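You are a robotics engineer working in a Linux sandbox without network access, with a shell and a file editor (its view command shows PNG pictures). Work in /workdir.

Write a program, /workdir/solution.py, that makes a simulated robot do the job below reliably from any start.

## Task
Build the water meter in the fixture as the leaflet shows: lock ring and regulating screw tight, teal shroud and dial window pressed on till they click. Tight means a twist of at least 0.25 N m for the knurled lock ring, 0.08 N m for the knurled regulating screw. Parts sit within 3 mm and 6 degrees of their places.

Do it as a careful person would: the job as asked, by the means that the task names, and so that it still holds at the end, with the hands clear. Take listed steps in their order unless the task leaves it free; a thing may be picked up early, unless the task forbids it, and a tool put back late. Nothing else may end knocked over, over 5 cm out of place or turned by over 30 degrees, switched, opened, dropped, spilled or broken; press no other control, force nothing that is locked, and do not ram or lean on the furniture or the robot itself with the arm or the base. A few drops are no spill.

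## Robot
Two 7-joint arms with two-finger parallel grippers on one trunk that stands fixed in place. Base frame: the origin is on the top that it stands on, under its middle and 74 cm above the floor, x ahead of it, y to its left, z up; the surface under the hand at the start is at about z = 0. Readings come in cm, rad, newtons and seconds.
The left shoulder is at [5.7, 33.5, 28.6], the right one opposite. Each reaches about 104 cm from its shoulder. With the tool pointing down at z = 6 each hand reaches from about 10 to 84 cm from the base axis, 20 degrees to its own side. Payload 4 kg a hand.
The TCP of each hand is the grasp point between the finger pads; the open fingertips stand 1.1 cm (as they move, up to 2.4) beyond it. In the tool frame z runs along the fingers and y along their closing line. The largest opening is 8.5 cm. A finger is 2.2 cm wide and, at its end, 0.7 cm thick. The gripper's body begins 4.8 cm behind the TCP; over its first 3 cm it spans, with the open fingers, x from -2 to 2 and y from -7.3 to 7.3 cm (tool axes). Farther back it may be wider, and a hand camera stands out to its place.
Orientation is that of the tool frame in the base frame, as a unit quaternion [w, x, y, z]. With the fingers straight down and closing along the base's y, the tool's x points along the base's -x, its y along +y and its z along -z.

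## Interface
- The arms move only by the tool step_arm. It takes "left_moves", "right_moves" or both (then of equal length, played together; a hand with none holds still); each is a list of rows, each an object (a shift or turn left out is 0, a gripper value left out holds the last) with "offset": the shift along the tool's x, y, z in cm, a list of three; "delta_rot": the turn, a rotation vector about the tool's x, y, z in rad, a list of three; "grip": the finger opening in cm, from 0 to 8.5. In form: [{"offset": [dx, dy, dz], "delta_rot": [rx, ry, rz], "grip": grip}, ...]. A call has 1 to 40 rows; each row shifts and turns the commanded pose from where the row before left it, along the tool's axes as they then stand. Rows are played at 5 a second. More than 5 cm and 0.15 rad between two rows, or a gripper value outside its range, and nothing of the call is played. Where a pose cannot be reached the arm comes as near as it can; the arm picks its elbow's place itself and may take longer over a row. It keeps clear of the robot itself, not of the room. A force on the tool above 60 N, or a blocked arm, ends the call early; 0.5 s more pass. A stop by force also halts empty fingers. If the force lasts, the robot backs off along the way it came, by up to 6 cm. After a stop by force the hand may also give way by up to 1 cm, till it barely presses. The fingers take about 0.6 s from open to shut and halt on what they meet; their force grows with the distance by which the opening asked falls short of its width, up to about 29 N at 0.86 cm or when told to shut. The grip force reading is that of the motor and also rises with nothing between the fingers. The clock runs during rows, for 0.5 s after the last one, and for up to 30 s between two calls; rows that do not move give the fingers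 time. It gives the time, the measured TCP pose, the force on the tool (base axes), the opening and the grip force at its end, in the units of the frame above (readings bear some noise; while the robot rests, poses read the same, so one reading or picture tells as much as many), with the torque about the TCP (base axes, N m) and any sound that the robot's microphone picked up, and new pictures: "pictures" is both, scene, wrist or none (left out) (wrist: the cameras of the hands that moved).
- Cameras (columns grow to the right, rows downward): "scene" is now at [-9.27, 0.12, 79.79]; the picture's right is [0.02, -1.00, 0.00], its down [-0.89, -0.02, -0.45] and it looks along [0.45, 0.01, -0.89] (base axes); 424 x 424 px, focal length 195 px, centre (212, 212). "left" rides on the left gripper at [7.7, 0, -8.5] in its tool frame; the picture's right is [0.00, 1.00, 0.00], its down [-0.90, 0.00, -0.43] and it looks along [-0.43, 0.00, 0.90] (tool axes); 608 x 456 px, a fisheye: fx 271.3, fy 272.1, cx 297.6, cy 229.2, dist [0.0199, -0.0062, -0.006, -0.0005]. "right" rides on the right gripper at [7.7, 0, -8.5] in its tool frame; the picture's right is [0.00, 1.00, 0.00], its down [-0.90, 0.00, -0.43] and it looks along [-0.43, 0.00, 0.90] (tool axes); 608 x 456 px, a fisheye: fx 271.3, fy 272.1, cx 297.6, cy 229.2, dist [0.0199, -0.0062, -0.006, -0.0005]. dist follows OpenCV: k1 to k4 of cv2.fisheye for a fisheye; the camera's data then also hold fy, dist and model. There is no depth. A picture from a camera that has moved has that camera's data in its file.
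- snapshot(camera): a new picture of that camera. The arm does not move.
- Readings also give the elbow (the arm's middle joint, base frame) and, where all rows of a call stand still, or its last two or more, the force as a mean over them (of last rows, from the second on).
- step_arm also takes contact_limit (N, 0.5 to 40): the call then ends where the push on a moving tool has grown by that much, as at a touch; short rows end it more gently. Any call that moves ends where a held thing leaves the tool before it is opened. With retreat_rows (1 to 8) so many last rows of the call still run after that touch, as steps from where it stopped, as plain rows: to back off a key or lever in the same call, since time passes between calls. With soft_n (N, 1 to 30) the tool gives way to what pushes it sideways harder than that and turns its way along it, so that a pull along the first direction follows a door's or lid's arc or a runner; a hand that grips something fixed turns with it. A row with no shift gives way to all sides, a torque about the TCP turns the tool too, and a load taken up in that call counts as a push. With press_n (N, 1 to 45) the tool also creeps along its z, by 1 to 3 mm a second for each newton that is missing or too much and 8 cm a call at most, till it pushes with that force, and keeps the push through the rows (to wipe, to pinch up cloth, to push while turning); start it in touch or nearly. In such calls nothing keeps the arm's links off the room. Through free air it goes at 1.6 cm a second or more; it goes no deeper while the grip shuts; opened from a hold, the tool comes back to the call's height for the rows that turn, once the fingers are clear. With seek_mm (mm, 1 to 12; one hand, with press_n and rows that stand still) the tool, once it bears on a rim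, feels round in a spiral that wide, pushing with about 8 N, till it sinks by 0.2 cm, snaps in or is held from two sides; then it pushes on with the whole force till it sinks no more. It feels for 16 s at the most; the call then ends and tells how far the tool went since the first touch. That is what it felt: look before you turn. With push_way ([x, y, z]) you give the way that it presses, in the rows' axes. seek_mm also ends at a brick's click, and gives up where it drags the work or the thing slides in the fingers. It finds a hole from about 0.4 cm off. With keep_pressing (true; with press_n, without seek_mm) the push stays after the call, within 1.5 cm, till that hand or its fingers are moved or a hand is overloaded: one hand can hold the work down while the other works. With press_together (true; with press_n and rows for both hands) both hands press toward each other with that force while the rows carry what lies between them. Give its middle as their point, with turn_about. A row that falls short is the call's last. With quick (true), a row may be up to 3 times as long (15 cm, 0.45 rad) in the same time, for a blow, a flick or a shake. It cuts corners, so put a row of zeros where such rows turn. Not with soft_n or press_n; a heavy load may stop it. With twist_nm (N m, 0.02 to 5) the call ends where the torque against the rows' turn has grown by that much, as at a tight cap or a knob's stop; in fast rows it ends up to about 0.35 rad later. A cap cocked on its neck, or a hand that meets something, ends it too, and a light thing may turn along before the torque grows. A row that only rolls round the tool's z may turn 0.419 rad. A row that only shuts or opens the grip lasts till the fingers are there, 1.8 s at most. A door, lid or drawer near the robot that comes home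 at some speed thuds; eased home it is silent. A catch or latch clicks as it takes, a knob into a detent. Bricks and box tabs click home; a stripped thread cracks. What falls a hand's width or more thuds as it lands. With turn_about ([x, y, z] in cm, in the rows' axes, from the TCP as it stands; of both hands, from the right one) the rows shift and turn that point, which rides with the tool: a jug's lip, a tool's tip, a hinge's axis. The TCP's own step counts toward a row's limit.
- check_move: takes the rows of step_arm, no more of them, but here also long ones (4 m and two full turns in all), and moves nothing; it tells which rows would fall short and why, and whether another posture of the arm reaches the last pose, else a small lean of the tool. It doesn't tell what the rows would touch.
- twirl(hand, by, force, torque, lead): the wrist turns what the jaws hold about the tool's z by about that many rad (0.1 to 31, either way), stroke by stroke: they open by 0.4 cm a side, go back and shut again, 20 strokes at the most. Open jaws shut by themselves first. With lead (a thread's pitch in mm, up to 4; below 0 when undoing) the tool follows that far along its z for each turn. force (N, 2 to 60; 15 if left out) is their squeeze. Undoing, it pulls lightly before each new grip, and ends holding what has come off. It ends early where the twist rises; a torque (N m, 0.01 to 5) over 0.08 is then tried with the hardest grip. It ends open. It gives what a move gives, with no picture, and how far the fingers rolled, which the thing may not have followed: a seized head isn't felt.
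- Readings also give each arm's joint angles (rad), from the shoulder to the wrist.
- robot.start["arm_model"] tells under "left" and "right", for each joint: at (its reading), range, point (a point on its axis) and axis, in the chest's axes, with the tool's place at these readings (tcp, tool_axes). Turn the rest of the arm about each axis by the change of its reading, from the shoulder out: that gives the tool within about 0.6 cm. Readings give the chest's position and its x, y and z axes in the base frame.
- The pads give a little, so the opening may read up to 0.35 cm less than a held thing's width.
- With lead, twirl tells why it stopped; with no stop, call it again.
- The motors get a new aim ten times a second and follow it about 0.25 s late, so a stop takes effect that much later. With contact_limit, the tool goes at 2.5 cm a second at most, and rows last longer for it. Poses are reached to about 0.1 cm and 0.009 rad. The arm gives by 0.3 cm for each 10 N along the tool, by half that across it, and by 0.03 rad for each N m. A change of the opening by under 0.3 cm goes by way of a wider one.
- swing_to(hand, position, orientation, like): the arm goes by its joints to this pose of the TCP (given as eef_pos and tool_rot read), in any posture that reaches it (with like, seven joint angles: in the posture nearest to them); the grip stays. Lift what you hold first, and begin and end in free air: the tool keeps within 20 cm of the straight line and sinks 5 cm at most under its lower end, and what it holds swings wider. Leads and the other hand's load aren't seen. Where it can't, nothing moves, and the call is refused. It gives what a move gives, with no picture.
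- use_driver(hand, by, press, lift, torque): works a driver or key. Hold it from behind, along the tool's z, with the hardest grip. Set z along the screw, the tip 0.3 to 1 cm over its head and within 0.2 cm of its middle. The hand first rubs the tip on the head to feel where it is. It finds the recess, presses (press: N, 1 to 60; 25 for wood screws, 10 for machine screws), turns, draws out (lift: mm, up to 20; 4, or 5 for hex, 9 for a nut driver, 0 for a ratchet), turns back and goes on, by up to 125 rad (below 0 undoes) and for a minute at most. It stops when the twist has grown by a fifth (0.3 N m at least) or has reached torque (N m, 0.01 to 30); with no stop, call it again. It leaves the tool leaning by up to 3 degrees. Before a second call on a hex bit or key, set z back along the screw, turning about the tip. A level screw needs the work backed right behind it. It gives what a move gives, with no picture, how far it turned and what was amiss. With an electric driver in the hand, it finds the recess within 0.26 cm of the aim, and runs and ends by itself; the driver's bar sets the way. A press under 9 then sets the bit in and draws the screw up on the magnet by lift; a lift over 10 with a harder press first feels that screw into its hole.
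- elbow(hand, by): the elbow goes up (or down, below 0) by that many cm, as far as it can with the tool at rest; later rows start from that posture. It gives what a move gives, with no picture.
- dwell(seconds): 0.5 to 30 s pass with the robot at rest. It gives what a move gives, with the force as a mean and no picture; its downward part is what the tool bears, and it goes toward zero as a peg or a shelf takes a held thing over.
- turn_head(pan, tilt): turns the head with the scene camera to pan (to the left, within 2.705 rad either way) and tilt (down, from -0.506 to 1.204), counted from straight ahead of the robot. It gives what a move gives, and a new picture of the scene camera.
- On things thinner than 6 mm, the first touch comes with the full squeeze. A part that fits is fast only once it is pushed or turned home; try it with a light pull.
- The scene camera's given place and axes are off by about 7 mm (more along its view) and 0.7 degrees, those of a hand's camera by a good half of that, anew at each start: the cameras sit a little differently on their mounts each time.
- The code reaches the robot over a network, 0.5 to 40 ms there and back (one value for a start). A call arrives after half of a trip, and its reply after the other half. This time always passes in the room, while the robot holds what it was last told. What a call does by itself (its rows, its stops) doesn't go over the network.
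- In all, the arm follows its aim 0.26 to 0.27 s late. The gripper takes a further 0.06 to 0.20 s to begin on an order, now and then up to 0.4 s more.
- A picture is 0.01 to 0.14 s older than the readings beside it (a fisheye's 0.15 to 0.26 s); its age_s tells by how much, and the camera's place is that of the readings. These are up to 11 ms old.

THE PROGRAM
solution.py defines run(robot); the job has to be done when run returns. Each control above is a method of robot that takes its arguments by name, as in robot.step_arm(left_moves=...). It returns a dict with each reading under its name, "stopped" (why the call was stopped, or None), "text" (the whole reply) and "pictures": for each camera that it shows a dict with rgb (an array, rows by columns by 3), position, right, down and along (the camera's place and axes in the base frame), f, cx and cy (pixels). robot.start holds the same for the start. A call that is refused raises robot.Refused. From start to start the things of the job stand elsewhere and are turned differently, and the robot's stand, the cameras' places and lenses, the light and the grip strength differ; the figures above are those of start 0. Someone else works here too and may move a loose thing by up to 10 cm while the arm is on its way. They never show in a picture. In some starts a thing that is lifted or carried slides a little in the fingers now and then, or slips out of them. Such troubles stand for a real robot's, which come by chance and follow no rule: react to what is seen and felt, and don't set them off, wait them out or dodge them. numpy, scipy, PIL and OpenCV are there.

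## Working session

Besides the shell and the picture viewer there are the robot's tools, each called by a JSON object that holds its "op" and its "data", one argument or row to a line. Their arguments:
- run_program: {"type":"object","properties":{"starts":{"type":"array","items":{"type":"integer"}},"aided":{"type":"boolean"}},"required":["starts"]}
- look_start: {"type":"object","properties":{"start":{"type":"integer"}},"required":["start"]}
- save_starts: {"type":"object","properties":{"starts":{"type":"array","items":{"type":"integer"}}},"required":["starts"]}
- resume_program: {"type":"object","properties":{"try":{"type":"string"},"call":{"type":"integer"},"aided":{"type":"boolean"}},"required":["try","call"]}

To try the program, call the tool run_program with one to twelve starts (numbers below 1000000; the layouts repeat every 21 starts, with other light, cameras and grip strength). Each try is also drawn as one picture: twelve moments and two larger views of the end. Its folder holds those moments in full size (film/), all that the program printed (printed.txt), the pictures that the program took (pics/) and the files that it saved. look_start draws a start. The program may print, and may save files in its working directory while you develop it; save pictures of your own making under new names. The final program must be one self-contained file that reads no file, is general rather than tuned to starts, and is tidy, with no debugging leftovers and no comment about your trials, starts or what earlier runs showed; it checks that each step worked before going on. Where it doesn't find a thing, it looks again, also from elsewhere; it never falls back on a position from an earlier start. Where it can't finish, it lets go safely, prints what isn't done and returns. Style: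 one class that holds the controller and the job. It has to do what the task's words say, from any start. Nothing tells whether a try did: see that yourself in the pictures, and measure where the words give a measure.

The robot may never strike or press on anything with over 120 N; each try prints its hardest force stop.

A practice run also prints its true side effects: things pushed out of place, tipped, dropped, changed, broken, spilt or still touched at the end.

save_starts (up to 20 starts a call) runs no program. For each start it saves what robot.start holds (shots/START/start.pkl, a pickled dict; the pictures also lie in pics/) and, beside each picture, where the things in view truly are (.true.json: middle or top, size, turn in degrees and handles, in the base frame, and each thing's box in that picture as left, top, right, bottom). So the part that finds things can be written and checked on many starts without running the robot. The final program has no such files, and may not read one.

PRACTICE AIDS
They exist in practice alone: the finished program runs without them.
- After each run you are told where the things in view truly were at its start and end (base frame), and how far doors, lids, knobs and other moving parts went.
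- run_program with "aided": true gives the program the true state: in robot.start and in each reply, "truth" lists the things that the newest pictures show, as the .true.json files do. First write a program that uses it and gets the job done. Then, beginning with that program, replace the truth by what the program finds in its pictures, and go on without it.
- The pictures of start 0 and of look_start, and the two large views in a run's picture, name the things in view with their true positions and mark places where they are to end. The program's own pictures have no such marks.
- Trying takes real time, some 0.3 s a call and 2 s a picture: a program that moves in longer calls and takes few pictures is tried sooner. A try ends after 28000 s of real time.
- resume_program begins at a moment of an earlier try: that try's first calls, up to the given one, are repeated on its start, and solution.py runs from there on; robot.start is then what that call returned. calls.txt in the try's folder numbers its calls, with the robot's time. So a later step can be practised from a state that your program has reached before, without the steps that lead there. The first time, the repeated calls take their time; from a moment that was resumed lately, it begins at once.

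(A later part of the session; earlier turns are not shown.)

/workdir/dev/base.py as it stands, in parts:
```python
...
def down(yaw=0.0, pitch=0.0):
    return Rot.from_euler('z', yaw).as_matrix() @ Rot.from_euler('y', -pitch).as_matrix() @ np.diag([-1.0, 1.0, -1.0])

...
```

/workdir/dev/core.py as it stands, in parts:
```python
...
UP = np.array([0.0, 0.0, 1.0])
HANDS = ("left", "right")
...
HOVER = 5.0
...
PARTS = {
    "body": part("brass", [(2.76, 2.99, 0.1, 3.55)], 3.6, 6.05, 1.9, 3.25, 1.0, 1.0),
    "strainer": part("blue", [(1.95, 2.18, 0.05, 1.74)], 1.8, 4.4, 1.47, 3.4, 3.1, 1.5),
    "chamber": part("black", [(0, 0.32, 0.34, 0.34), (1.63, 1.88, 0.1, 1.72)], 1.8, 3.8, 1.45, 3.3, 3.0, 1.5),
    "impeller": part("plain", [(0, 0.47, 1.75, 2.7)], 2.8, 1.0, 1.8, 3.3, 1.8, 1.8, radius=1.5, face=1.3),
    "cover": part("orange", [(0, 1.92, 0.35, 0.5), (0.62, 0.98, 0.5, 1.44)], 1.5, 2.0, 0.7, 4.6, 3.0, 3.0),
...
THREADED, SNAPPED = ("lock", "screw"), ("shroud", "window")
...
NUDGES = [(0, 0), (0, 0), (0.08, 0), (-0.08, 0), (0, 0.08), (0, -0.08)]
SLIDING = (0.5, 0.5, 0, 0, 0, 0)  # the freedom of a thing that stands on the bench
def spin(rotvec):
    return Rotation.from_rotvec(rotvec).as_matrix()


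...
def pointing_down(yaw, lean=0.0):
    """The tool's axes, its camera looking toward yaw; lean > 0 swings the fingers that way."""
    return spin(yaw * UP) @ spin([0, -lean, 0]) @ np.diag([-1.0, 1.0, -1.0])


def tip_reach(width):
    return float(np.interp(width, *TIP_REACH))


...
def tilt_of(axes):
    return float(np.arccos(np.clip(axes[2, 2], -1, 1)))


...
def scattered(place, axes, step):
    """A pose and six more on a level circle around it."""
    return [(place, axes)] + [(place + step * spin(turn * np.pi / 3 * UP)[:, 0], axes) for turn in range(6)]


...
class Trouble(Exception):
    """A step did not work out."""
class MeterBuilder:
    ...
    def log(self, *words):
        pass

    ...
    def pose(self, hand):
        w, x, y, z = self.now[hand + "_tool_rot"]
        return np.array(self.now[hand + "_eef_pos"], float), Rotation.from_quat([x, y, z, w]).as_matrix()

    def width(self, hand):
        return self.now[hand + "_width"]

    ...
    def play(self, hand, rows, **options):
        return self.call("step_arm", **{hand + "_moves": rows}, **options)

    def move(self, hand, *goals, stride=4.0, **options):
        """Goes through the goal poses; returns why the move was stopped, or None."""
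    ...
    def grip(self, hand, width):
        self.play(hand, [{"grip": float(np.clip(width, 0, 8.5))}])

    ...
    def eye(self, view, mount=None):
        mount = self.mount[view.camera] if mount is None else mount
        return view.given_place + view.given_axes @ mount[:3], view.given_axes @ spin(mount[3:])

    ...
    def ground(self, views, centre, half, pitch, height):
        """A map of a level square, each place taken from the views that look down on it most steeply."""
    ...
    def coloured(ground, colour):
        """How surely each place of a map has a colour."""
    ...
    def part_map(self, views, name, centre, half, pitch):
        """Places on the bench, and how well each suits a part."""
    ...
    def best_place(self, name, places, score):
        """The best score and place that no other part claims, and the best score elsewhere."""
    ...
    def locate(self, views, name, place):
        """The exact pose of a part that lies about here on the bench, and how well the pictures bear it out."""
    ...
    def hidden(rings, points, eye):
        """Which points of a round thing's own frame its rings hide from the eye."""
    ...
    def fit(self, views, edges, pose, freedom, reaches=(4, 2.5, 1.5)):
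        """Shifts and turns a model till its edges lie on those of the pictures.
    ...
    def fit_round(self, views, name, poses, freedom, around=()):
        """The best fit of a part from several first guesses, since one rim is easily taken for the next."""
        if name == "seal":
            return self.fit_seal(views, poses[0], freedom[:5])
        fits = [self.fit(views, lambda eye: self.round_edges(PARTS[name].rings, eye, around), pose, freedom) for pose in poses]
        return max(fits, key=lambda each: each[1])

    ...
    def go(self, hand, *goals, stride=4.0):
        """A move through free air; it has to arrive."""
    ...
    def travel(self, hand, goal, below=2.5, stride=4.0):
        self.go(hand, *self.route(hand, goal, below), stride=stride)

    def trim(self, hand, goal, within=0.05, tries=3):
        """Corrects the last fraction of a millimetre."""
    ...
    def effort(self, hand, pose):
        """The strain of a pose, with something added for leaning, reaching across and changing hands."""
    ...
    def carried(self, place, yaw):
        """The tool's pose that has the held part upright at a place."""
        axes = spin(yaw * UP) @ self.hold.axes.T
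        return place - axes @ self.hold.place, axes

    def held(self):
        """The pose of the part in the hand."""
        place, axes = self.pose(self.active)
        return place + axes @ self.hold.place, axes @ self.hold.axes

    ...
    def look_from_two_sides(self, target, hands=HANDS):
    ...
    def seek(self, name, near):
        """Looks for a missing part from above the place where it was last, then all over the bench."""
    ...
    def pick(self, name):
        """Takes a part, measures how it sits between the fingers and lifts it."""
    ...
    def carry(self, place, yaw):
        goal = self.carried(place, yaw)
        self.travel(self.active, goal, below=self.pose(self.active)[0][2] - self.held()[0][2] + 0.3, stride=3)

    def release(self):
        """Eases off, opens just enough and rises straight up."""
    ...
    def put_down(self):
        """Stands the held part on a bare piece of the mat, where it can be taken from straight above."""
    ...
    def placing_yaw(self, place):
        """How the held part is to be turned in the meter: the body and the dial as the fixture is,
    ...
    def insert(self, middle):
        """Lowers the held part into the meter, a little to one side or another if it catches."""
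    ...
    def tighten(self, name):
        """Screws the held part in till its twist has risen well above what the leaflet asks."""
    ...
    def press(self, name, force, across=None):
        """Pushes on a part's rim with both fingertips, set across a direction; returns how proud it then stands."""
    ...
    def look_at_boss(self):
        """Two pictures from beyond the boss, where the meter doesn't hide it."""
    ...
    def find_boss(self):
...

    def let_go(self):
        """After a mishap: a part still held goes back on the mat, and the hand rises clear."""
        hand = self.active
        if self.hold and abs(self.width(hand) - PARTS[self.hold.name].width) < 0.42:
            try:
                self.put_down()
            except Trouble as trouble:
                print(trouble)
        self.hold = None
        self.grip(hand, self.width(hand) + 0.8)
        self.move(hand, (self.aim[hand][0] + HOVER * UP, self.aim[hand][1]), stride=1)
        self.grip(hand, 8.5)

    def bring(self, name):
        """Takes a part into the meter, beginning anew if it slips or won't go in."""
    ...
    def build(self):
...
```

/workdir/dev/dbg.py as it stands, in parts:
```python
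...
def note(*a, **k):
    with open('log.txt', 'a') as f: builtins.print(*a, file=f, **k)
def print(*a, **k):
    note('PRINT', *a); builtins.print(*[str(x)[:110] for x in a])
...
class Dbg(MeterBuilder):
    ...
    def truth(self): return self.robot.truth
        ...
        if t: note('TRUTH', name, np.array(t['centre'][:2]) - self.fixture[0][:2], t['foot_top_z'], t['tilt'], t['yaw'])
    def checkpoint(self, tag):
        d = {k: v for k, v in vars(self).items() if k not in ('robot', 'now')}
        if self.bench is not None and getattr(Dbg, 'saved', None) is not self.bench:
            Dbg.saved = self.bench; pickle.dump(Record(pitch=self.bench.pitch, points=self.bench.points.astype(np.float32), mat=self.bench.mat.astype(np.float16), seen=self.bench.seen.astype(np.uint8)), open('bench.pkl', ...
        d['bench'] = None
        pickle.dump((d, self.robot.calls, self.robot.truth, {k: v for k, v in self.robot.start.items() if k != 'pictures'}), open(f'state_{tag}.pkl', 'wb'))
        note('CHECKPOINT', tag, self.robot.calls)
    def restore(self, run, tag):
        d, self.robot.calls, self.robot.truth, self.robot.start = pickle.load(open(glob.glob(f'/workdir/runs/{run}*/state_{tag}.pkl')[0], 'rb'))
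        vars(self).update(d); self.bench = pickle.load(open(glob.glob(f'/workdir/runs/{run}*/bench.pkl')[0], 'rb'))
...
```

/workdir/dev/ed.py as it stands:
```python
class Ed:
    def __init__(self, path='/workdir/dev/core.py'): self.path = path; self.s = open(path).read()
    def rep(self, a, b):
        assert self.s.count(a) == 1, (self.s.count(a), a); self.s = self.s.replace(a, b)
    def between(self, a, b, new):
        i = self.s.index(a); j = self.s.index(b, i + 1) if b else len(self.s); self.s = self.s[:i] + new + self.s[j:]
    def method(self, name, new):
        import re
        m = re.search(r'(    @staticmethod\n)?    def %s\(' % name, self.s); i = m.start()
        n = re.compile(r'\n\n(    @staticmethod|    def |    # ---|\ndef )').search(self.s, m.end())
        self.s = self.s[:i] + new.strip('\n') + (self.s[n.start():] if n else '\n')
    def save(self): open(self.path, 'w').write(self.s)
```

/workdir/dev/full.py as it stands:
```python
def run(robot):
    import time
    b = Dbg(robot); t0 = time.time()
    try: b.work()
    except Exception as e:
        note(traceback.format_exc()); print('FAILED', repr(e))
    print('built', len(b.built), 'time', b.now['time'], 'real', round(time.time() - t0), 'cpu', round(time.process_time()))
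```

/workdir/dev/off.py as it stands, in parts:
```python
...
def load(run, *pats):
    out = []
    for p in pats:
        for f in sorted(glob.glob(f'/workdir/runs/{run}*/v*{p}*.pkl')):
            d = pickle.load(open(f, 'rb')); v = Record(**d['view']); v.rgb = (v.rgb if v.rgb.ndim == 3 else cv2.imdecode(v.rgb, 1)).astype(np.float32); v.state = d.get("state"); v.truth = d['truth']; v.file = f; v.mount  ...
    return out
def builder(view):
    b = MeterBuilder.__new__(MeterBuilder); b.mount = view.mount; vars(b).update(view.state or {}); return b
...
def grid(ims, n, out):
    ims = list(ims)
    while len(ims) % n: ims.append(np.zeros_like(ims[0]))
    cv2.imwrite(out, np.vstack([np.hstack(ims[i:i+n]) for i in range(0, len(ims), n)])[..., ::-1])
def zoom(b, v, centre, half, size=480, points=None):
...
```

```bash
cd /workdir; cat > dev/x2.py <<'EOF'
def run(robot):
    b = Dbg(robot); b.restore('031_start44', 'screw'); b.aim = {h: b.pose(h) for h in HANDS}; hand = b.active; b.heard = []
    part = PARTS['shroud']
    R = min((pointing_down(y) for y in np.radians(np.arange(0, 360, 30))), key=lambda R: b.effort(hand, (b.meter + 11 * UP, R)))
    P = b.meter + (part.seat + part.tip + tip_reach(part.width)) * UP
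    def tell(): b.tell('window', 'shroud')
    b.grip(hand, 7.2); b.travel(hand, (P + 4 * UP, R)); b.trim(hand, (P + 4 * UP, R)); b.move(hand, (P, R), stride=0.3); b.trim(hand, (P, R))
    b.grip(hand, 0); print(b.width(hand))
    for k in range(8):
        b.play(hand, [{'offset': [0, 0, 0.08]}, {}, {}]); print('down', round(b.pose(hand)[0][2] - P[2], 2), b.now[hand + '_force'], b.heard)
    tell()
    b.play(hand, [{'offset': [0, 0, -0.1]}] * 12 + [{}, {}]); print('up', round(b.pose(hand)[0][2] - P[2], 2), b.now[hand + '_force'], b.heard); tell()
    for k in range(10):
        b.play(hand, [{'offset': [0, 0, 0.1]}, {}, {}]); print('down', round(b.pose(hand)[0][2] - P[2], 2), b.now[hand + '_force'], b.heard)
    tell()
EOF
cat dev/core.py dev/dbg.py dev/x2.py > solution.py
```

```text
(no output)
```

{"op": "resume_program", "data": {
  "try": "031_start44",
  "call": 542,
  "aided": true
}}

```text
start 44: the program ran to its end; ended at 886 s after 32 calls; force stops 0; side effects: dm shroud is still touched; picture: runs/034_start44/film.png
truly, at the start (base frame, cm): brass meter body middle [19.3, 25.0, 1.8], turned -103.0 degrees; blue strainer ring middle [28.3, 14.7, 0.9], turned -87.0 degrees; black measuring chamber middle [29.7, 22.1, 0.9], turned -94.0 degrees; white impeller middle [28.8, 30.9, 1.4], turned -69.0 degrees; orange chamber cover middle [35.1, 10.7, 0.7], turned -76.0 degrees; red seal ring middle [38.8, 28.9, 0.8], turned -90.0 degrees; brass sealing plate middle [12.7, -11.6, 0.7], turned -115.0 degrees; steel shield ring middle [19.6, -21.7, 0.5], turned -82.0 degrees; dial register middle [34.1, -6.6, 1.6], turned -126.0 degrees; knurled lock ring middle [8.1, -20.9, 1.1], turned -97.0 degrees; teal shroud middle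 [25.2, -29.1, 1.4], turned -94.0 degrees; white dial window middle [28.4, -16.1, 0.7], turned -63.0 degrees; knurled regulating screw middle [37.0, -29.0, 1.8], turned -90.0 degrees; leaflet middle [52.0, 2.9, 13.3], turned -90.0 degrees
truly, at the end (base frame, cm): brass meter body middle [22.5, -0.1, 2.8], turned -89.0 degrees; dial register middle [22.4, -0.1, 6.8], turned -90.0 degrees; knurled lock ring middle [22.5, -0.1, 5.0], turned 130.0 degrees; teal shroud middle [22.5, -0.1, 7.5], turned -83.0 degrees; white dial window middle [22.5, -0.1, 9.2], turned -33.0 degrees; knurled regulating screw middle [37.0, -29.0, 1.8], turned -90.0 degrees; leaflet middle [52.0, 2.9, 13.3], turned -90.0 degrees
5.92
down 0.02 [0.8, -0.1, 3.3] ['snap']
down 0.02 [1.8, 0.8, 3.2] ['snap']
down 0.03 [1.4, 1.0, 4.6] ['snap']
down 0.03 [0.2, -0.7, 7.8] ['snap']
down 0.03 [1.6, -2.4, 9.6] ['snap']
down 0.03 [1.8, -2.2, 12.8] ['snap']
down 0.03 [1.8, -1.7, 14.4] ['snap']
down 0.03 [2.3, -2.6, 15.4] ['snap']
TRUTH window [-0.01 -0.12] [8.5, 9.8] 0 -34.0
TRUTH shroud [-0.01 -0.12] [6.1, 8.9] 0 -84.0
up 0.51 [0.5, -1.1, -0.6] ['snap', 'pop']
TRUTH window [-0.11 -0.12] [9.0, 10.3] 0 -33.0
TRUTH shroud [-0.11 -0.12] [6.6, 9.4] 0 -83.0
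down 0.41 [0.7, 0.5, -0.1] ['snap', 'pop']
down 0.29 [1.4, -0.1, -1.2] ['snap', 'pop']
down 0.3 [1.2, 1.0, 0.2] ['snap', 'pop']
down 0.12 [1.2, -0.2, 1.4] ['snap', 'pop']
down 0.0 [2.2, 0.2, 1.4] ['snap', 'pop', 'snap']
down 0.0 [2.0, 0.1, 1.5] ['snap', 'pop', 'snap']
down 0.0 [2.3, -1.5, 5.0] ['snap', 'pop', 'snap']
down 0.0 [2.1, -1.7, 8.2] ['snap', 'pop', 'snap']
down 0.0 [1.0, 0.0, 10.3] ['snap', 'pop', 'snap']
down 0.0 [1.7, -0.5, 12.3] ['snap', 'pop', 'snap']
TRUTH window [-0.01 -0.12] [8.5, 9.8] 0 -33.0
TRUTH shroud [-0.01 -0.12] [6.1, 8.9] 0 -83.0
```

```bash
cd /workdir; grep -B6 -A6 "PRINT the right hand did not" runs/031_start47/log.txt runs/031_start60/log.txt -h | sed 's/  */ /g' | cut -c1-170
cat > /tmp/m.py <<'EOF'
import sys; sys.path.insert(0,'/workdir/dev')
from off import *
import os, collections
res = collections.defaultdict(list)
for run in ['026','029','030_start43','030_start55','031_start44','031_start47','031_start51','031_start60']:
    for v in load(run, 'approach'):
        name = v.file.split('_')[-2]
        if name in ('seal',) or name not in v.truth: continue
        b = builder(v); t = np.array(v.truth[name]['centre'])
        if name not in b.loose or np.linalg.norm((b.loose[name][0]-t)[:2]) > 1: continue
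        places, score = b.part_map([v], name, b.loose[name][0], 13, 0.125)
        best, place, rival = b.best_place(name, places, score)
        pose, share = b.locate([v], name, place)
        res[name].append((np.linalg.norm((place-t)[:2]), np.linalg.norm((pose[0]-t)[:2]), np.linalg.norm((pose[0]-place)[:2]), share))
for n, r in res.items():
    r = np.array(r); print(n, 'map', r[:,0].round(2), 'fit', r[:,1].round(2), 'apart', r[:,2].round(2))
EOF
python /tmp/m.py
```

```text
[132 #75] trim 2 [-0.05 0.01 0.05]
[134 #76] move right [10.31 10.43 3.79] miss [-0.07 -0.12 0.1 ] [ 0.11 0.71 -0.02] F [0.0, 1.0, -0.6] None
[134 #77] trim 1 [ 0.02 -0.04 -0.03]
[136 #78] gripped body 6.06 31.1 [ 0.08 -0.03 -0.02]
[137 #80] held body [0.04 0.03 3.77] 0.661 [0.07 0.02 0. ]
[139 #81] move right [10.31 10.43 5.79] miss [ 0.07 -0.05 0.04] [ 0.28 0.01 -0.02] F [0.4, 0.1, 0.2] stopped in row 5 (right hand): the held thing left the tool; the comm
PRINT the right hand did not get where it should (stopped in row 5 (right hand): the held thing left the tool; the commanded pose is now the measured one)
[142 #83] move right [10.38 10.38 10.83] miss [-0.09 -0.08 0.18] [0. 0. 0.] F [0.9, 0.8, 0.3] None
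[146 #86] move right [12.31 7.03 23.27] miss [ 0.01 0.01 -0.11] [-0.07 0.27 -0.45] F [-0.6, 0.5, 1.0] None
[147 #88] boss ends [0.25, 0.93]
[147 #88] spot body 0.777 0.104 [10.3 10.54 0. ] 0.724
[149 #90] move right [10.3 10.54 8.79] miss [-0.04 -0.05 0.02] [-0.28 -0.01 0.5 ] F [0.1, -0.3, 0.2] None
[150 #92] boss ends [0.34, 0.74]
--
[504 #357] move right [ 32.75 -32.89 2.9 ] miss [-0.03 -0.03 -0.02] [-0.05 0.19 0.03] F [0.1, 0.5, -0.4] None
[504 #357] trim 0 [-0.03 -0.03 -0.02]
[506 #358] gripped lock 5.94 38.2 [-0.03 -0.02 -0.02]
[507 #360] held lock [0.05 0.04 2.88] 0.66 [ 0.03 -0.03 0. ]
[508 #361] move right [ 32.75 -32.89 4.9 ] miss [-0.01 -0.01 -0.02] [-0.05 0.19 -0.16] F [0.6, 0.2, -2.6] None
[510 #362] move right [27.5 -5.02 9.38] miss [ 3.5 -17.99 -1.01] [ -0.31 -0.26 -57.05] F [0.2, -0.8, -1.3] stopped in row 7 (right hand): the held thing left the tool; th
PRINT the right hand did not get where it should (stopped in row 7 (right hand): the held thing left the tool; the commanded pose is now the measured one)
[513 #364] move right [ 31. -23.01 13.37] miss [ 0.01 -0.07 0.03] [ 0.08 -0.18 0. ] F [0.5, -0.8, 0.4] None
[518 #366] move right [ 49.32 -56.92 36. ] miss [ 0.03 -0.04 -0.16] [ 0.09 0.59 -0.1 ] F [-0.6, 0.0, -0.1] None
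[525 #368] move left [ 31.67 -19.2 23.27] miss [-0.13 -0. -0.03] [-0.23 0.59 0.04] F [-0.4, 0.0, -0.2] None
[526 #370] spot lock 0.948 0.0 [ 34.52 -35.32 0. ] 0.777
[533 #371] move left [49.23 56.98 36. ] miss [-0.16 -0.05 0.23] [-0.17 -0.23 0.33] F [-0.1, 1.1, -0.2] None
[537 #373] move right [ 34.52 -35.32 7.9 ] miss [ 0.11 -0.08 0.08] [-0.1 0.39 -0.36] F [0.2, 0.4, 0.2] None
body map [0.09 0.07 0.14 0.11 0.06 0.16 0.02 0.11 0.12 0.08 0.07] fit [0.03 0.04 0.07 0.06 0.04 0.06 0.07 0.03 0.09 0.02 0.03] apart [0.11 0.04 0.07 0.09 0.04 0.11 0.09 0.1  0.06 0.06 0.06]
strainer map [0.11 0.04 0.11 0.1  0.11 0.04 0.04 0.11] fit [0.07 0.1  0.03 0.06 0.01 0.03 0.01 0.03] apart [0.06 0.07 0.09 0.06 0.11 0.04 0.05 0.09]
chamber map [0.08 0.12 0.12 0.14 0.12 0.12 0.2  0.1 ] fit [0.03 0.03 0.02 0.06 0.03 0.08 0.04 0.03] apart [0.05 0.11 0.1  0.09 0.1  0.14 0.19 0.1 ]
impeller map [0.16 0.18 0.25 0.15 0.31 0.34 0.2  0.19] fit [0.05 0.05 0.07 0.14 0.1  0.52 0.07 0.07] apart [0.17 0.14 0.18 0.1  0.31 0.21 0.22 0.24]
cover map [0.06 0.03 0.13 0.04 0.13 0.1 ] fit [0.06 0.09 0.05 0.08 0.07 0.05] apart [0.11 0.09 0.08 0.07 0.07 0.07]
plate map [0.04 0.1  0.03 0.1 ] fit [0.06 0.06 0.04 0.08] apart [0.06 0.07 0.03 0.02]
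shield map [0.06 0.03 0.07 0.04 0.11 0.09] fit [0.03 0.04 0.03 0.05 0.06 0.03] apart [0.07 0.07 0.11 0.07 0.08 0.06]
lock map [0.07 0.06 0.06 0.09 0.12 0.14 0.11 0.09] fit [0.03 0.09 0.06 0.08 0.04 0.03 0.05 0.08] apart [0.08 0.03 0.02 0.06 0.08 0.11 0.07 0.05]
register map [0.06 0.05 0.04 0.08] fit [0.02 0.09 0.04 0.02] apart [0.04 0.04 0.   0.08]
shroud map [0.09 0.05 0.04 0.11] fit [0.03 0.03 0.04 0.08] apart [0.06 0.06 0.07 0.04]
window map [0.07 0.01 0.11 0.08] fit [0.05 0.03 0.06 0.02] apart [0.11 0.04 0.08 0.08]
screw map [0.1  0.38 0.44 0.14 0.09] fit [0.04 0.02 0.01 0.03 0.05] apart [0.13 0.37 0.44 0.17 0.11]
```

```bash
cd /workdir; cat > /tmp/v.py <<'EOF'
import sys; sys.path.insert(0,'/workdir/dev')
from off import *
vs = load('031_start47', '036', '042') + load('031_start44', 'impeller_approach', 'impeller_pick', 'impeller_inspect')+ load('031_start60', 'impeller_approach', 'impeller_check')
ims=[]
for v in vs[:8]:
    b = builder(v); t = v.truth['impeller']; c = np.array(t['centre']); c[2] = t['foot_top_z'][0]; print(v.file[-30:], c, t['yaw'], t['tilt'])
    A = spin(np.radians(t['yaw']) * UP)
    P = np.array([spin(k*np.pi/3*UP) @ (r, s, z) for k in range(6) for r, s, z in [(r, s, 1.3) for r in (.7, 1., 1.25, 1.5) for s in (-.1, .1)] + [(1.5, 0, .2)]]) @ A.T + c
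    ims.append(zoom(b, v, c + 1.3*UP, 38, 450, P if t['tilt'] < 5 else None))
grid(ims, 4, '/tmp/a.png')
EOF
python /tmp/v.py
```

```text
t47/v036_impeller_approach.pkl [23.  30.5  0. ] -52.0 0
rt47/v042_impeller_inspect.pkl [22.7 -4.8  1.4] -66.0 36
t44/v033_impeller_approach.pkl [28.8 30.9  0. ] -69.0 0
start44/v034_impeller_pick.pkl [28.9 30.9  0. ] -69.0 1
rt44/v036_impeller_inspect.pkl [22.4  0.1  1.8] -78.0 0
rt44/v037_impeller_inspect.pkl [22.4  0.1  1.8] -78.0 0
t60/v033_impeller_approach.pkl [29.1 24.1  0. ] -125.0 0
0/v035_impeller_check_hold.pkl [27.6 -5.   6. ] -165.0 0
```

View /tmp/a.png

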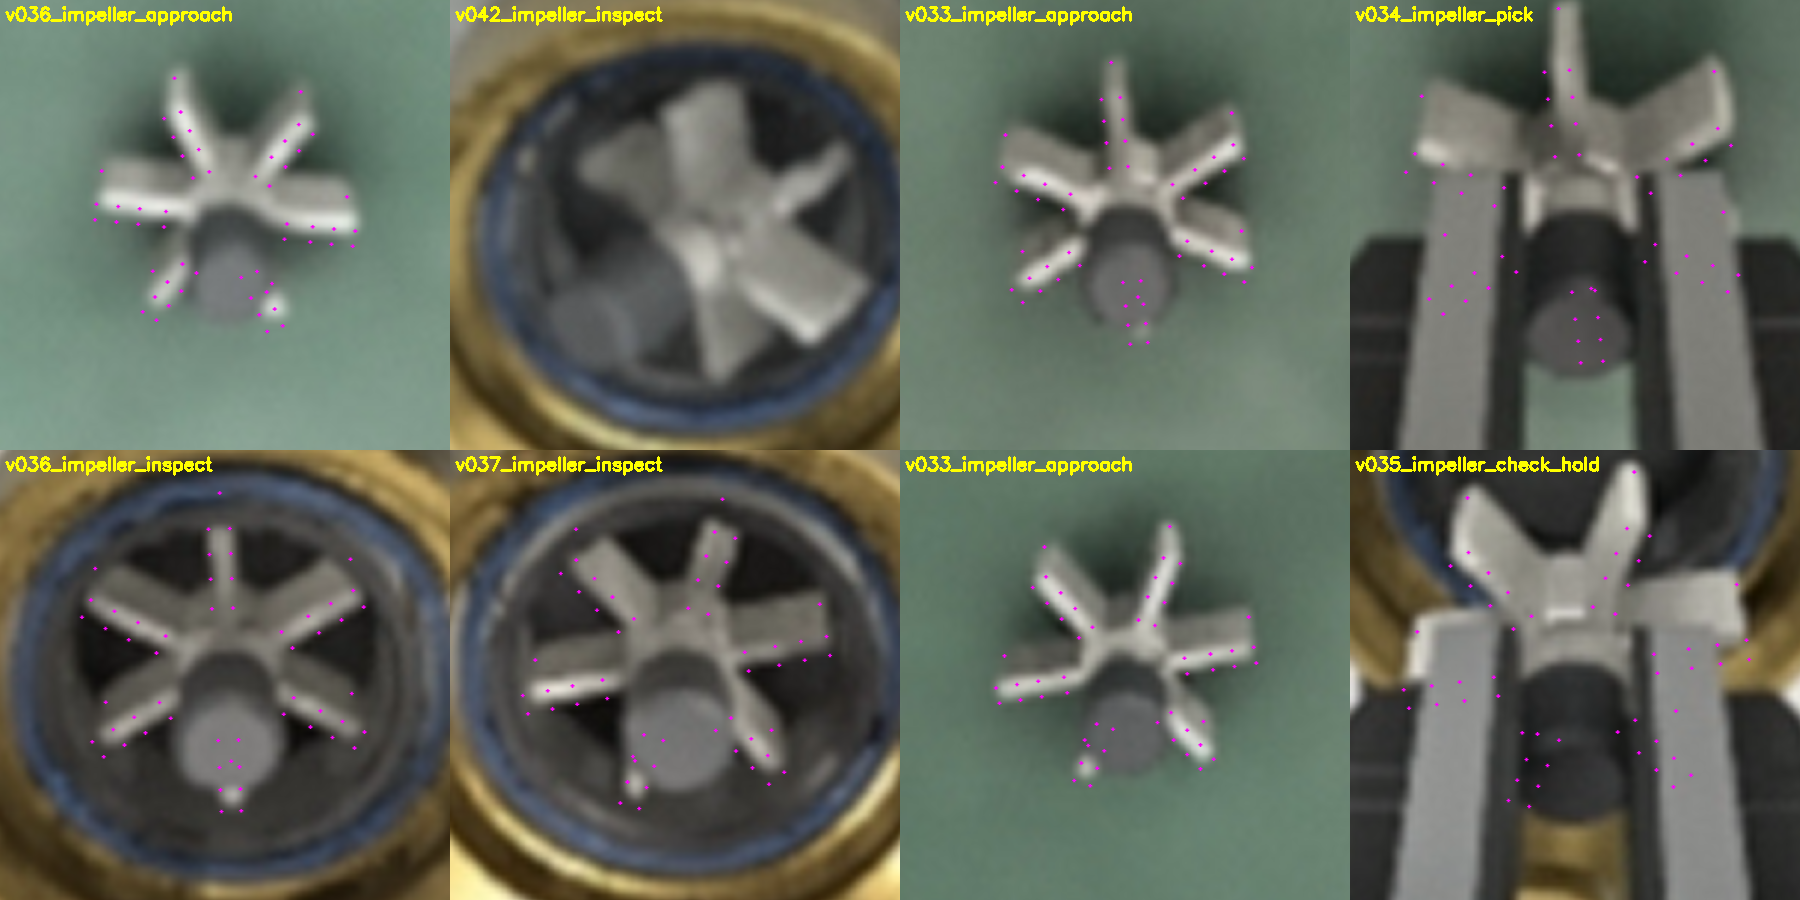

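```bash
cd /workdir; cat > /tmp/e.py <<'EOF'
import sys; sys.path.insert(0,'/workdir/dev')
from ed import Ed
e = Ed()
e.rep('''SEAL_RADIUS = 2.45
''', '''SEAL_RADIUS = 2.45
VANE = (1.45, 0.1, 0.15, 1.2)  # each of the impeller's six: its reach, half thickness, bottom and top
''')
e.method('round_edges', '''
    def round_edges(self, rings, eye, around=(), vanes=False):
        """Points and tangents on the rims of a round thing, but for those that it or rings around it hide."""
        circles = {circle for inner, outer, bottom, top in rings
                   for circle in ((inner, top), (outer, top), (outer, bottom)) if circle[0]}
        points, tangents = [], []
        for radius, height in sorted(circles):
            angle = np.linspace(0, 2 * np.pi, int(20 + 20 * radius), endpoint=False)
            points.append(np.c_[radius * np.cos(angle), radius * np.sin(angle), np.full(len(angle), height)])
            tangents.append(np.c_[-np.sin(angle), np.cos(angle), 0 * angle])
        for way, _ in scattered(np.zeros(3), None, 1)[1:] if vanes else ():
            reach, half, bottom, top = VANE
            facing = half * np.cross(UP, way) * np.sign(np.cross(UP, way) @ eye)
            for side, height in ((1, top), (-1, top), (1, bottom)):
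                points.append(np.linspace(0.75 * way, (reach - 0.1) * way, 5) + side * facing + height * UP)
                tangents.append(np.tile(way, (5, 1)))
        points, tangents = np.vstack(points), np.vstack(tangents)
        free = ~self.hidden([*rings, *around], points, eye)
        return points[free], tangents[free]
''')
e.rep('''        fits = [self.fit(views, lambda eye: self.round_edges(PARTS[name].rings, eye, around), pose, freedom) for pose in poses]
''', '''        vanes = name == "impeller"
        if vanes:
            poses = [(place, axes @ spin(turn * np.pi / 12 * UP)) for place, axes in poses for turn in range(4)]
            freedom = (*freedom[:5], 0.2)
        fits = [self.fit(views, lambda eye: self.round_edges(PARTS[name].rings, eye, around, vanes), pose, freedom)
                for pose in poses]
''')
e.save()
EOF
python /tmp/e.py
cat > /tmp/m.py <<'EOF'
import sys; sys.path.insert(0,'/workdir/dev')
from off import *
import core, time
vs = []
for run in ['026','030_start43','030_start55','031_start44','031_start47','031_start51','031_start60']:
    vs += [v for v in load(run, 'impeller_') if 'impeller' in v.truth and v.truth['impeller']['tilt'] < 3]
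print(len(vs))
for VANE in [(1.45,.1,.15,1.2),(1.45,.1,.15,1.1),(1.45,.1,.15,1.3),(1.45,.1,.05,1.2),(1.45,.1,.25,1.2),(1.45,.08,.15,1.2),(1.45,.12,.15,1.2)]:
    core.VANE = VANE; out = []
    for v in vs:
        b = builder(v); t = v.truth['impeller']; c = np.array(t['centre']); c[2] = t['foot_top_z'][0]
        pose, share = b.fit([v], lambda eye: b.round_edges(PARTS['impeller'].rings, eye, (), True), (c, spin(np.radians(t['yaw'])*UP)), (.5,.5,0,0,0,.2))
        way = (c - b.eye(v)[0]) * (1,1,0); way /= np.linalg.norm(way)
        out.append(((pose[0]-c) @ way, share))
    out = np.array(out); print(VANE, out.mean(0), out.std(0), out[:,1].min())
EOF
python /tmp/m.py
```

```text
39
(1.45, 0.1, 0.15, 1.2) [-0.054  0.764] [0.056 0.085] 0.5111111111111111
(1.45, 0.1, 0.15, 1.1) [-0.042  0.811] [0.057 0.082] 0.6086956521739131
(1.45, 0.1, 0.15, 1.3) [-0.052  0.664] [0.055 0.078] 0.4666666666666667
(1.45, 0.1, 0.05, 1.2) [-0.041  0.711] [0.059 0.088] 0.45454545454545453
(1.45, 0.1, 0.25, 1.2) [-0.061  0.738] [0.055 0.114] 0.5348837209302325
(1.45, 0.08, 0.15, 1.2) [-0.061  0.768] [0.055 0.095] 0.5102040816326531
(1.45, 0.12, 0.15, 1.2) [-0.04   0.696] [0.056 0.057] 0.5434782608695652
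```

```bash
cd /workdir; sed -i 's/^for VANE in .*/for VANE in [(1.45,.1,.15,1.05),(1.45,.1,.15,1.0),(1.45,.09,.15,1.1),(1.45,.09,.18,1.1),(1.45,.09,.12,1.1),(1.45,.09,.15,1.05)]:/' /tmp/m.py; python /tmp/m.py
sed -i 's/^VANE = (1.45, 0.1, 0.15, 1.2)/VANE = (1.45, 0.09, 0.15, 1.1)/; s/radius=1.5, face=1.3)/radius=1.5, face=0.9)/' dev/core.py
cat > /tmp/m2.py <<'EOF'
import sys; sys.path.insert(0,'/workdir/dev')
from off import *
import time
for run in ['026','030_start43','030_start55','031_start44','031_start47','031_start51','031_start60']:
    for v in load(run, 'impeller_approach'):
        name = 'impeller'
        b = builder(v); t = np.array(v.truth[name]['centre']); t0 = time.time()
        places, score = b.part_map([v], name, b.loose[name][0], 13, 0.125)
        best, place, rival = b.best_place(name, places, score)
        pose, share = b.locate([v], name, place)
        print(run, round(best,2), round(rival,2), (place-t)[:2], (pose[0]-t)[:2], round(share,2), round(time.time()-t0,1))
EOF
python /tmp/m2.py
```

```text
39
(1.45, 0.1, 0.15, 1.05) [-0.035  0.809] [0.057 0.083] 0.5777777777777777
(1.45, 0.1, 0.15, 1.0) [-0.028  0.796] [0.058 0.079] 0.5777777777777777
(1.45, 0.09, 0.15, 1.1) [-0.045  0.808] [0.057 0.088] 0.5957446808510638
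(1.45, 0.09, 0.18, 1.1) [-0.047  0.803] [0.057 0.091] 0.5869565217391305
(1.45, 0.09, 0.12, 1.1) [-0.044  0.807] [0.055 0.103] 0.3695652173913043
(1.45, 0.09, 0.15, 1.05) [-0.036  0.812] [0.058 0.084] 0.5957446808510638
026 0.71 0.14 [ 0.    -0.106] [0.004 0.012] 0.87 0.3
030_start43 0.72 0.18 [0.045 0.071] [0.053 0.005] 0.9 0.3
030_start55 0.59 0.0 [ 0.115 -0.033] [0.063 0.059] 0.83 0.3
030_start55 0.59 0.0 [0.125 0.132] [0.104 0.052] 0.9 0.3
030_start55 0.41 0.21 [0.058 0.01 ] [-0.01   0.108] 0.76 0.3
031_start44 0.68 0.12 [-0.022  0.056] [0.016 0.031] 0.83 0.3
031_start47 0.58 0.19 [-0.008  0.068] [0.018 0.063] 0.74 0.3
031_start51 0.62 0.11 [0.015 0.046] [0.001 0.036] 0.81 0.3
031_start60 0.66 0.17 [-0.017 -0.033] [-0.023  0.001] 0.82 0.3
```

```bash
cd /workdir; cat > /tmp/m3.py <<'EOF'
import sys; sys.path.insert(0,'/workdir/dev')
from off import *
import collections
names = list(PARTS); res = collections.defaultdict(lambda: [[], []])
def colour(b, views, name, pose):
    part = PARTS[name]; inner, outer, _, top = part.rings[-1]; out = []
    for v in views:
        g = b.ground([v], pose[0], outer + 0.5, 0.05, pose[0][2] + top)
        r = np.linalg.norm((g.points - pose[0])[..., :2], axis=-1); m = (r > inner + 0.04) & (r < outer - 0.04) & (g.seen > 0)
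        out.append(b.coloured(g, part.colour)[m].mean())
    return np.mean(out)
for run in ['026','029','030_start43','030_start55','031_start44','031_start47','031_start51','031_start60']:
    for k, name in enumerate(names[:-1]):
        vs = load(run, f'_{name}_inspect')[-2:]
        if len(vs) < 2: continue
        for present, who in ((1, name), (0, names[k+1])):
            if who == 'screw': continue
            b = builder(vs[0]); b.built = names[:names.index(who)]; part = PARTS[who]
            t = vs[0].truth['body']['centre']; seat = np.array([t[0], t[1], part.seat])
            around = [(i, o, l + PARTS[e].seat - part.seat, h + PARTS[e].seat - part.seat) for e in b.built for i, o, l, h in PARTS[e].rings]
            try: pose, share = b.fit_round(vs, who, scattered(seat, np.eye(3), 0.1), (0.1, 0.1, 0.1, 0.01, 0.01, 0), around)
            except Exception as ex: pose, share = (seat, np.eye(3)), -1
            res[who][present].append((share, colour(b, vs, who, pose)))
for n, (a, p) in res.items():
    a, p = np.array(a).reshape(-1,2), np.array(p).reshape(-1,2)
    print(n, 'share absent', a[:,0].round(2), 'present', p[:,0].round(2), '\n    colour absent', a[:,1].round(2), 'present', p[:,1].round(2))
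EOF
python /tmp/m3.py 2>&1 | tail -30
```

```text
body share absent [] present [0.71 0.8  0.81 0.76 0.77 0.67 0.82 0.75] 
    colour absent [] present [0.97 0.98 0.97 0.97 0.94 0.98 0.9  0.98]
strainer share absent [0.39 0.45 0.37 0.45 0.41 0.44 0.43 0.44] present [0.66 0.75 0.71 0.82 0.75 0.77 0.71 0.74] 
    colour absent [0. 0. 0. 0. 0. 0. 0. 0.] present [0.75 0.71 0.63 0.8  0.69 0.68 0.72 0.65]
chamber share absent [0.36 0.34 0.32 0.36 0.38 0.38 0.37 0.33] present [0.4  0.65 0.7  0.78 0.77 0.73 0.66] 
    colour absent [0.11 0.14 0.13 0.14 0.15 0.13 0.12 0.17] present [0.74 0.62 0.75 0.66 0.68 0.75 0.73]
impeller share absent [0.2  0.18 0.16 0.19 0.2  0.18 0.16] present [0.92 0.88 0.83 0.86 0.33 0.89 0.88] 
    colour absent [0.85 0.79 0.81 0.75 0.83 0.82 0.8 ] present [0.82 0.77 0.74 0.72 0.73 0.68 0.82]
cover share absent [0.52 0.45 0.52 0.51 0.43 0.58 0.49] present [0.65 0.66 0.65 0.65 0.64 0.68] 
    colour absent [0. 0. 0. 0. 0. 0. 0.] present [0.99 1.   1.   0.99 0.98 0.99]
seal share absent [0.31 0.5  0.17 0.36 0.36 0.64] present [1.   1.   1.   0.78 0.81 0.94] 
    colour absent [0.1  0.09 0.06 0.2  0.15 0.19] present [0.62 0.57 0.52 0.48 0.34 0.48]
plate share absent [0.49 0.54 0.54 0.52 0.5  0.57] present [0.68 0.76 0.68 0.64] 
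    colour absent [0.03 0.01 0.01 0.01 0.03 0.01] present [0.99 0.99 0.99 0.99]
shield share absent [0.32 0.34 0.43 0.38] present [0.61 0.73 0.71 0.67] 
    colour absent [0. 0. 0. 0.] present [0.71 0.64 0.7  0.77]
lock share absent [0.4  0.41 0.49 0.39] present [0.65 0.71 0.72 0.64] 
    colour absent [0.58 0.57 0.6  0.59] present [0.99 0.99 0.99 0.99]
register share absent [0.17 0.22 0.2  0.24] present [0.76 0.82 0.82 0.87] 
    colour absent [0.2  0.14 0.13 0.15] present [0.75 0.78 0.74 0.76]
shroud share absent [0.45 0.43 0.47 0.48] present [0.76 0.77 0.86 0.71] 
    colour absent [0. 0. 0. 0.] present [0.94 0.97 0.96 0.9 ]
window share absent [0.26 0.28 0.27 0.26] present [0.78 0.78 0.8 ] 
    colour absent [0.19 0.12 0.15 0.18] present [0.61 0.74 0.84]
```

```bash
cd /workdir; cat > /tmp/e.py <<'EOF'
import sys; sys.path.insert(0,'/workdir/dev')
from ed import Ed
e = Ed()
e.rep('''axes=axes.T @ pose[1], share=share)''', '''axes=axes.T @ pose[1], share=share, slide=0)''')
e.rep('''        if slide > 0.12:
            hold.place = hold.place - slide * view.tool[1][2]''', '''        if slide > 0.2:
            hold.place, hold.slide = hold.place - slide * view.tool[1][2], hold.slide + slide''')
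e.method('insert', '''
    def insert(self, middle):
        """Lowers the held part into the meter, a little to one side or another if it catches.

        The window is let go just short of its catch: once fast, it would pry the shroud loose."""
        name, hand = self.hold.name, self.active
        part = PARTS[name]
        yaw = self.placing_yaw(middle + part.stop * UP)
        self.carry(middle + (max(part.entry, 4.6) + 1.5) * UP, yaw)
        for nudge in NUDGES:
            self.check_hold()
            above = self.carried(middle + (*nudge, max(part.entry, part.stop) + 0.35), yaw)
            lowest = part.stop + 0.08 if name == "window" else part.stop - 0.45 - self.hold.slide
            stopped = self.move(hand, above, stride=0.3, contact_limit=4)
            if not stopped:
                self.trim(hand, above)
                stopped = self.move(hand, self.carried(middle + (*nudge, lowest), yaw), stride=0.1,
                                    contact_limit=8 if name in ("body", "shroud") else 3)
            place = self.held()[0]
            self.log("lowered", name, place - middle - part.stop * UP, self.now[hand + "_force"], self.width(hand))
            if not self.holding():
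                raise Trouble(f"the {name} slipped out of the fingers")
            if not stopped or place[2] < part.stop + (0.45 if name == "seal" else np.clip(0.6 * (part.entry - part.stop), 0.2, 0.35)):
                return
            self.go(hand, self.carried(middle + (max(part.entry, part.stop) + 1.0) * UP, yaw), stride=0.3)
        raise Trouble(f"the {name} does not go in")
''')
e.rep('''    def check_hold(self):''', '''    def holding(self):
        return self.hold is not None and abs(self.width(self.active) - PARTS[self.hold.name].width) < 0.42

    def check_hold(self):''')
e.rep('''        if self.hold and abs(self.width(hand) - PARTS[self.hold.name].width) < 0.42:''', '''        if self.holding():''')
e.rep('''        ease = 0 if self.hold.name in SNAPPED else 0.06
''', '')
e.rep('''(place + ease * UP, axes)''', '''(place + 0.06 * UP, axes)''')
e.method('click_on', '''
    def click_on(self, name):
        """Presses till the catch has been heard to take, and has not popped loose again during the last press."""
        for force in (10, 10, 15, 22):
            before = len(self.heard)
            if self.press(name, force) < 0.2 and {"snap", "click"} & set(self.heard) and "pop" not in self.heard[before:]:
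                return
        raise Trouble(f"the {name} did not click on")

    def refasten(self):
        """A pop tells that a catch has let go. The shroud's takes only when the shroud itself is pushed down."""
        hand, shroud = self.active, PARTS["shroud"]
        place = self.meter + (shroud.seat + shroud.tip + tip_reach(shroud.width)) * UP
        axes = min((pointing_down(yaw) for yaw in np.radians(np.arange(0, 360, 30))), key=lambda axes: self.effort(hand, (place, axes)))
        for _ in range(4):
            if "pop" not in self.heard:
                return
            self.grip(hand, shroud.width + 1.2)
            self.travel(hand, (place + HOVER * UP, axes))
            self.go(hand, (place, axes), stride=0.4)
            self.trim(hand, (place, axes))
            self.grip(hand, 0)
            self.heard = []
            self.play(hand, [{"offset": [0, 0, 0.07]}] * 5 + [{}, {}, {"grip": shroud.width + 1.2}])
            self.aim[hand] = self.pose(hand)
            self.go(hand, (place + HOVER * UP, axes), stride=0.7)
            self.log("refastened", self.heard)
            self.press("window", 10)
        raise Trouble("the shroud or the window keeps popping loose")
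''')
e.method('inspect', '''
    def colour_share(self, views, name, pose):
        """How much of a part's top, were it at this pose, has the part's colour."""
        (inner, outer, _, top), shares = PARTS[name].rings[-1], []
        for view in views:
            ground = self.ground([view], pose[0] + top * pose[1][:, 2], outer + 0.5, 0.05, pose[0][2] + top)
            radius = np.linalg.norm(ground.points - ground.points.mean((0, 1)), axis=-1)
            shares.append(self.coloured(ground, PARTS[name].colour)[(radius > inner) & (radius < outer) & (ground.seen > 0)])
        return float(np.mean(np.concatenate(shares + [[0]])))

    def inspect(self, name):
        """The pose of a part in the meter, or None if it is not there. Keeps track of the meter's middle."""
        part = PARTS[name]
        if name == "screw":
            views, around = self.look_at_boss(), []
        else:
            views = self.look_from_two_sides(self.meter + self.tower * UP, [self.active])
            host = [each for each in ("body", "lock", "shroud") if each in self.built or each == "body"][-1]
            (middle, _), share = self.fit_round(views, host, scattered(self.seat(host), np.eye(3), 0.15), SLIDING)
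            self.log("host", host, middle - self.fixture[0], share)
            if share > 0.3:
                self.meter = middle * (1, 1, 0)
            around = [(inner, outer, low + PARTS[each].seat - part.seat, high + PARTS[each].seat - part.seat)
                      for each in self.built for inner, outer, low, high in PARTS[each].rings]
        seat = self.seat(name)
        pose, share = self.fit_round(views, name, scattered(seat, np.eye(3), 0.1), (0.1, 0.1, 0.1, 0.01, 0.01, 0), around)
        self.log("inspect", name, pose[0] - seat, np.degrees(tilt_of(pose[1])), share, self.colour_share(views, name, pose))
        if name != "seal":
            guesses = [(seat + rise * UP, np.eye(3)) for rise in (0.4, 0.9, 1.6)]
            guesses += [(seat + tilt * part.radius * UP, spin(tilt * np.cross(UP, way)))
                        for tilt in (0.15, 0.4) for way, _ in scattered(np.zeros(3), None, 1)[1:]]
            caught = self.fit_round(views, name, guesses, (0.3, 0.3, 0.4, 0.15, 0.15, 0), around)
            self.log("   or", caught[0][0] - seat, np.degrees(tilt_of(caught[0][1])), caught[1], self.colour_share(views, name, caught[0]))
            if share < (0.65 if name == "screw" else 0.8) * caught[1]:
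                pose, share = caught
        return pose if share > 0.5 and self.colour_share(views, name, pose) > 0.25 else None
''')
e.method('settle', '''
    def seat(self, name):
        return (self.boss if name == "screw" else self.meter) + PARTS[name].seat * UP

    def settle(self, name):
        """Whether a part is in the meter; one that has caught on an edge gets a light push."""
        for turn in (0, 0.5, -0.5, None):
            pose = self.inspect(name)
            if pose is None:
                return False
            shift, tilt = pose[0] - self.seat(name), tilt_of(pose[1])
            if np.linalg.norm(shift) < 0.3 and (shift[2] < 0.17 and tilt < 0.2 if name == "seal" else tilt < 0.1):
                return True
            if turn is not None and name not in THREADED:
                self.press(name, 9, np.arctan2(pose[1][1, 2], pose[1][0, 2]) + turn)
        raise Trouble(f"the {name} does not sit right")
''')
e.between('    def bring(self, name):', '    def build(self):', '''    def bring(self, name):
        """Takes a part into the meter; False after a mishap on the way."""
        try:
            self.pick(name)
            while self.hold.axes[2, 2] > -0.999:
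                self.put_down()
                self.pick(name)
            self.insert(self.seat(name) * (1, 1, 0))
            return True
        except Trouble as trouble:
            print(f"Trying again: {trouble}.")
            self.let_go()
            return False

    def install(self, name):
        """One step of the leaflet, begun anew if the part slips or won't go in."""
        self.heard = []
        if name == "screw":
            self.find_boss()
        for _ in range(8):
            if name not in self.loose:
                self.seek(name, self.pose(self.active)[0])
            if self.bring(name):
                self.tighten(name) if name in THREADED else self.release()
            elif name in self.loose or np.linalg.norm((self.pose(self.active)[0] - self.seat(name))[:2]) > 6:
                continue
            elif name in THREADED or self.inspect(name) is None:
                continue
            self.tower = max(self.tower, PARTS[name].seat + PARTS[name].height)
            if name in SNAPPED:
                self.click_on(name)
            if name in ("window", "screw"):
                self.refasten()
            if self.settle(name):
                return
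        raise Trouble(f"the {name} could not be put in")

''')
e.rep('''        if "pop" in self.heard:
            self.click_on("window")
''', '')
e.save()
EOF
python /tmp/e.py; python - <<'EOF'
import sys; sys.path.insert(0,'/workdir/dev')
from ed import Ed
e = Ed('/workdir/dev/dbg.py')
e.rep('''    def checkpoint(self, tag):''', '''    def let_go(self):
        name = self.hold.name if self.hold and not self.holding() else None; at = self.pose(self.active)[0]; held = self.held()[0] if name else None
        super().let_go()
        if name:
            r = self.robot._r.start.get('truth')
            if r:
                self.robot.snapshot(camera='scene'); self.robot.snapshot(camera=self.active); t = self.truth[name]
                note('DROPPED', name, 'from', held, 'rel meter', held - self.meter, 'to', t['centre'], t['foot_top_z'], 'tilt', t['tilt'])
    def checkpoint(self, tag):''')
e.save()
EOF
cat dev/core.py dev/dbg.py dev/full.py > solution.py
cat > /tmp/m4.py <<'EOF'
import sys; sys.path.insert(0,'/workdir/dev')
from off import *
names = list(PARTS)
for run in ['031_start44','031_start47','031_start51', '031_start60']:
    for name in names:
        vs = load(run, f'_{name}_inspect', f'_{name}_look_at_boss')[-2:]
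        if len(vs) < 2: continue
        b = builder(vs[0]); b.look_from_two_sides = lambda *a: vs; b.look_at_boss = lambda: vs; out = []
        b.log = lambda *w: out.append(' '.join(str(round(x,2)) if isinstance(x, float) else str(x) for x in w))
        p = b.inspect(name); print(run[-2:], name, None if p is None else ((p[0] - b.seat(name)).round(2), round(np.degrees(tilt_of(p[1])))), '|', out[0][-6:], out[-2 if name != 'seal' else -1][-10:], out[-1][-10:])
EOF
python /tmp/m4.py
```

```text
44 body (array([-0.  ,  0.  ,  0.04]), 0) | ] 0.76  0.77 0.92  0.74 0.91
44 strainer (array([ 0.04, -0.06,  0.05]), 0) | ] 0.71 1 0.74 0.6  0.59 0.26
44 chamber (array([ 0.02, -0.02,  0.11]), 0) |  ] 0.7  0.77 0.61 3 0.73 0.6
44 impeller (array([-0.05,  0.01, -0.03]), 0) | ] 0.65  0.86 0.72  0.86 0.72
44 cover (array([-0.01, -0.13, -0.  ]), 0) | ] 0.67  0.67 0.97  0.59 0.97
44 seal (array([-0.16, -0.12,  0.04]), 5) | ] 0.65  0.81 0.43  0.81 0.43
44 plate (array([ 0.07, -0.09,  0.15]), 0) | ] 0.68  0.68 0.98  0.68 0.98
44 shield (array([ 0.03, -0.06,  0.05]), 0) | ] 0.78  0.71 0.67  0.75 0.67
44 lock (array([-0.01, -0.01,  0.04]), 0) | ] 0.42  0.73 0.98  0.73 0.97
44 register (array([ 0.01, -0.05,  0.07]), 0) | ] 0.46  0.83 0.73 3 0.8 0.73
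44 shroud (array([0.03, 0.06, 0.14]), 0) |  ] 0.4  0.85 0.92  0.85 0.92
44 window (array([ 0.08,  0.06, -0.05]), 0) | ] 0.39  0.78 0.73  0.46 0.71
44 screw (array([-0.01, -0.02, -0.04]), 0) | 9 0.99  0.69 0.99 8 0.7 0.98
47 body (array([ 0.01, -0.09, -0.1 ]), 1) | ] 0.57  0.65 0.95  0.45 0.81
47 strainer (array([-0.03, -0.05, -0.07]), 0) | ] 0.71 7 0.76 0.6  0.62 0.14
47 chamber (array([ 0.12, -0.1 , -0.05]), 0) | ] 0.73  0.77 0.65  0.56 0.32
47 impeller None |  ] 0.6  0.34 0.71 3 0.42 0.7
51 body (array([0.  , 0.01, 0.05]), 0) |  ] 0.8  0.82 0.88  0.47 0.79
51 strainer (array([-0.01,  0.04, -0.01]), 0) | ] 0.74  0.71 0.63  0.57 0.09
51 chamber (array([ 0.06, -0.1 , -0.09]), 0) | ] 0.66  0.73 0.72  0.62 0.71
51 impeller (array([ 0.05,  0.01, -0.08]), 0) | ] 0.76 1 0.9 0.68  0.51 0.66
51 cover (array([ 0.06, -0.05, -0.08]), 1) | ] 0.68  0.66 0.97  0.54 0.96
51 seal (array([-0.04, -0.06,  0.09]), 8) |  ] 0.7  0.81 0.32  0.81 0.32
60 body (array([-0.  ,  0.01,  0.04]), 0) | ] 0.72  0.76 0.95 9 0.5 0.77
60 strainer (array([-0.02, -0.01,  0.06]), 0) | ] 0.71  0.75 0.57 3 0.61 0.4
60 chamber (array([-0.01,  0.06, -0.04]), 0) | ] 0.64  0.69 0.69 1 0.6 0.69
60 impeller (array([ 0.04, -0.02, -0.06]), 0) | ] 0.67  0.87 0.82  0.87 0.82
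60 cover (array([-0.02, -0.07, -0.09]), 0) | ] 0.68  0.68 0.97  0.53 0.94
60 seal (array([-0.02,  0.11,  0.03]), 6) | ] 0.67  0.94 0.42  0.94 0.42
60 plate (array([-0.05,  0.08, -0.03]), 0) | ] 0.74  0.64 0.99  0.67 0.99
60 shield (array([-0.09, -0.02,  0.01]), 0) | ] 0.84  0.67 0.74  0.67 0.74
60 lock (array([-0.02, -0.05,  0.  ]), 0) | ] 0.39  0.63 0.98  0.63 0.95
60 register (array([-0.02, -0.03, -0.02]), 0) | ] 0.44  0.87 0.76  0.87 0.76
60 shroud (array([ 0.07, -0.02,  0.03]), 0) | ] 0.36  0.71 0.86 2 0.7 0.86
60 window (array([-0.04, -0.02, -0.01]), 0) | ] 0.39 7 0.8 0.83  0.81 0.83
60 screw (array([0.12, 0.05, 0.03]), 0) | 4 0.98  0.64 0.98  0.75 0.98
```

```bash
cd /workdir; python - <<'EOF'
import sys; sys.path.insert(0,'/workdir/dev')
from ed import Ed
e = Ed()
e.rep('''if each in self.built or each == "body"][-1]''', '''if each in self.built + [name]][-1]''')
e.rep('''            if share > 0.3:
                self.meter = middle''', '''            if share > 0.5:
                self.meter = middle''')
e.save()
EOF
cat dev/core.py dev/dbg.py dev/full.py > solution.py
```

```text
(no output)
```

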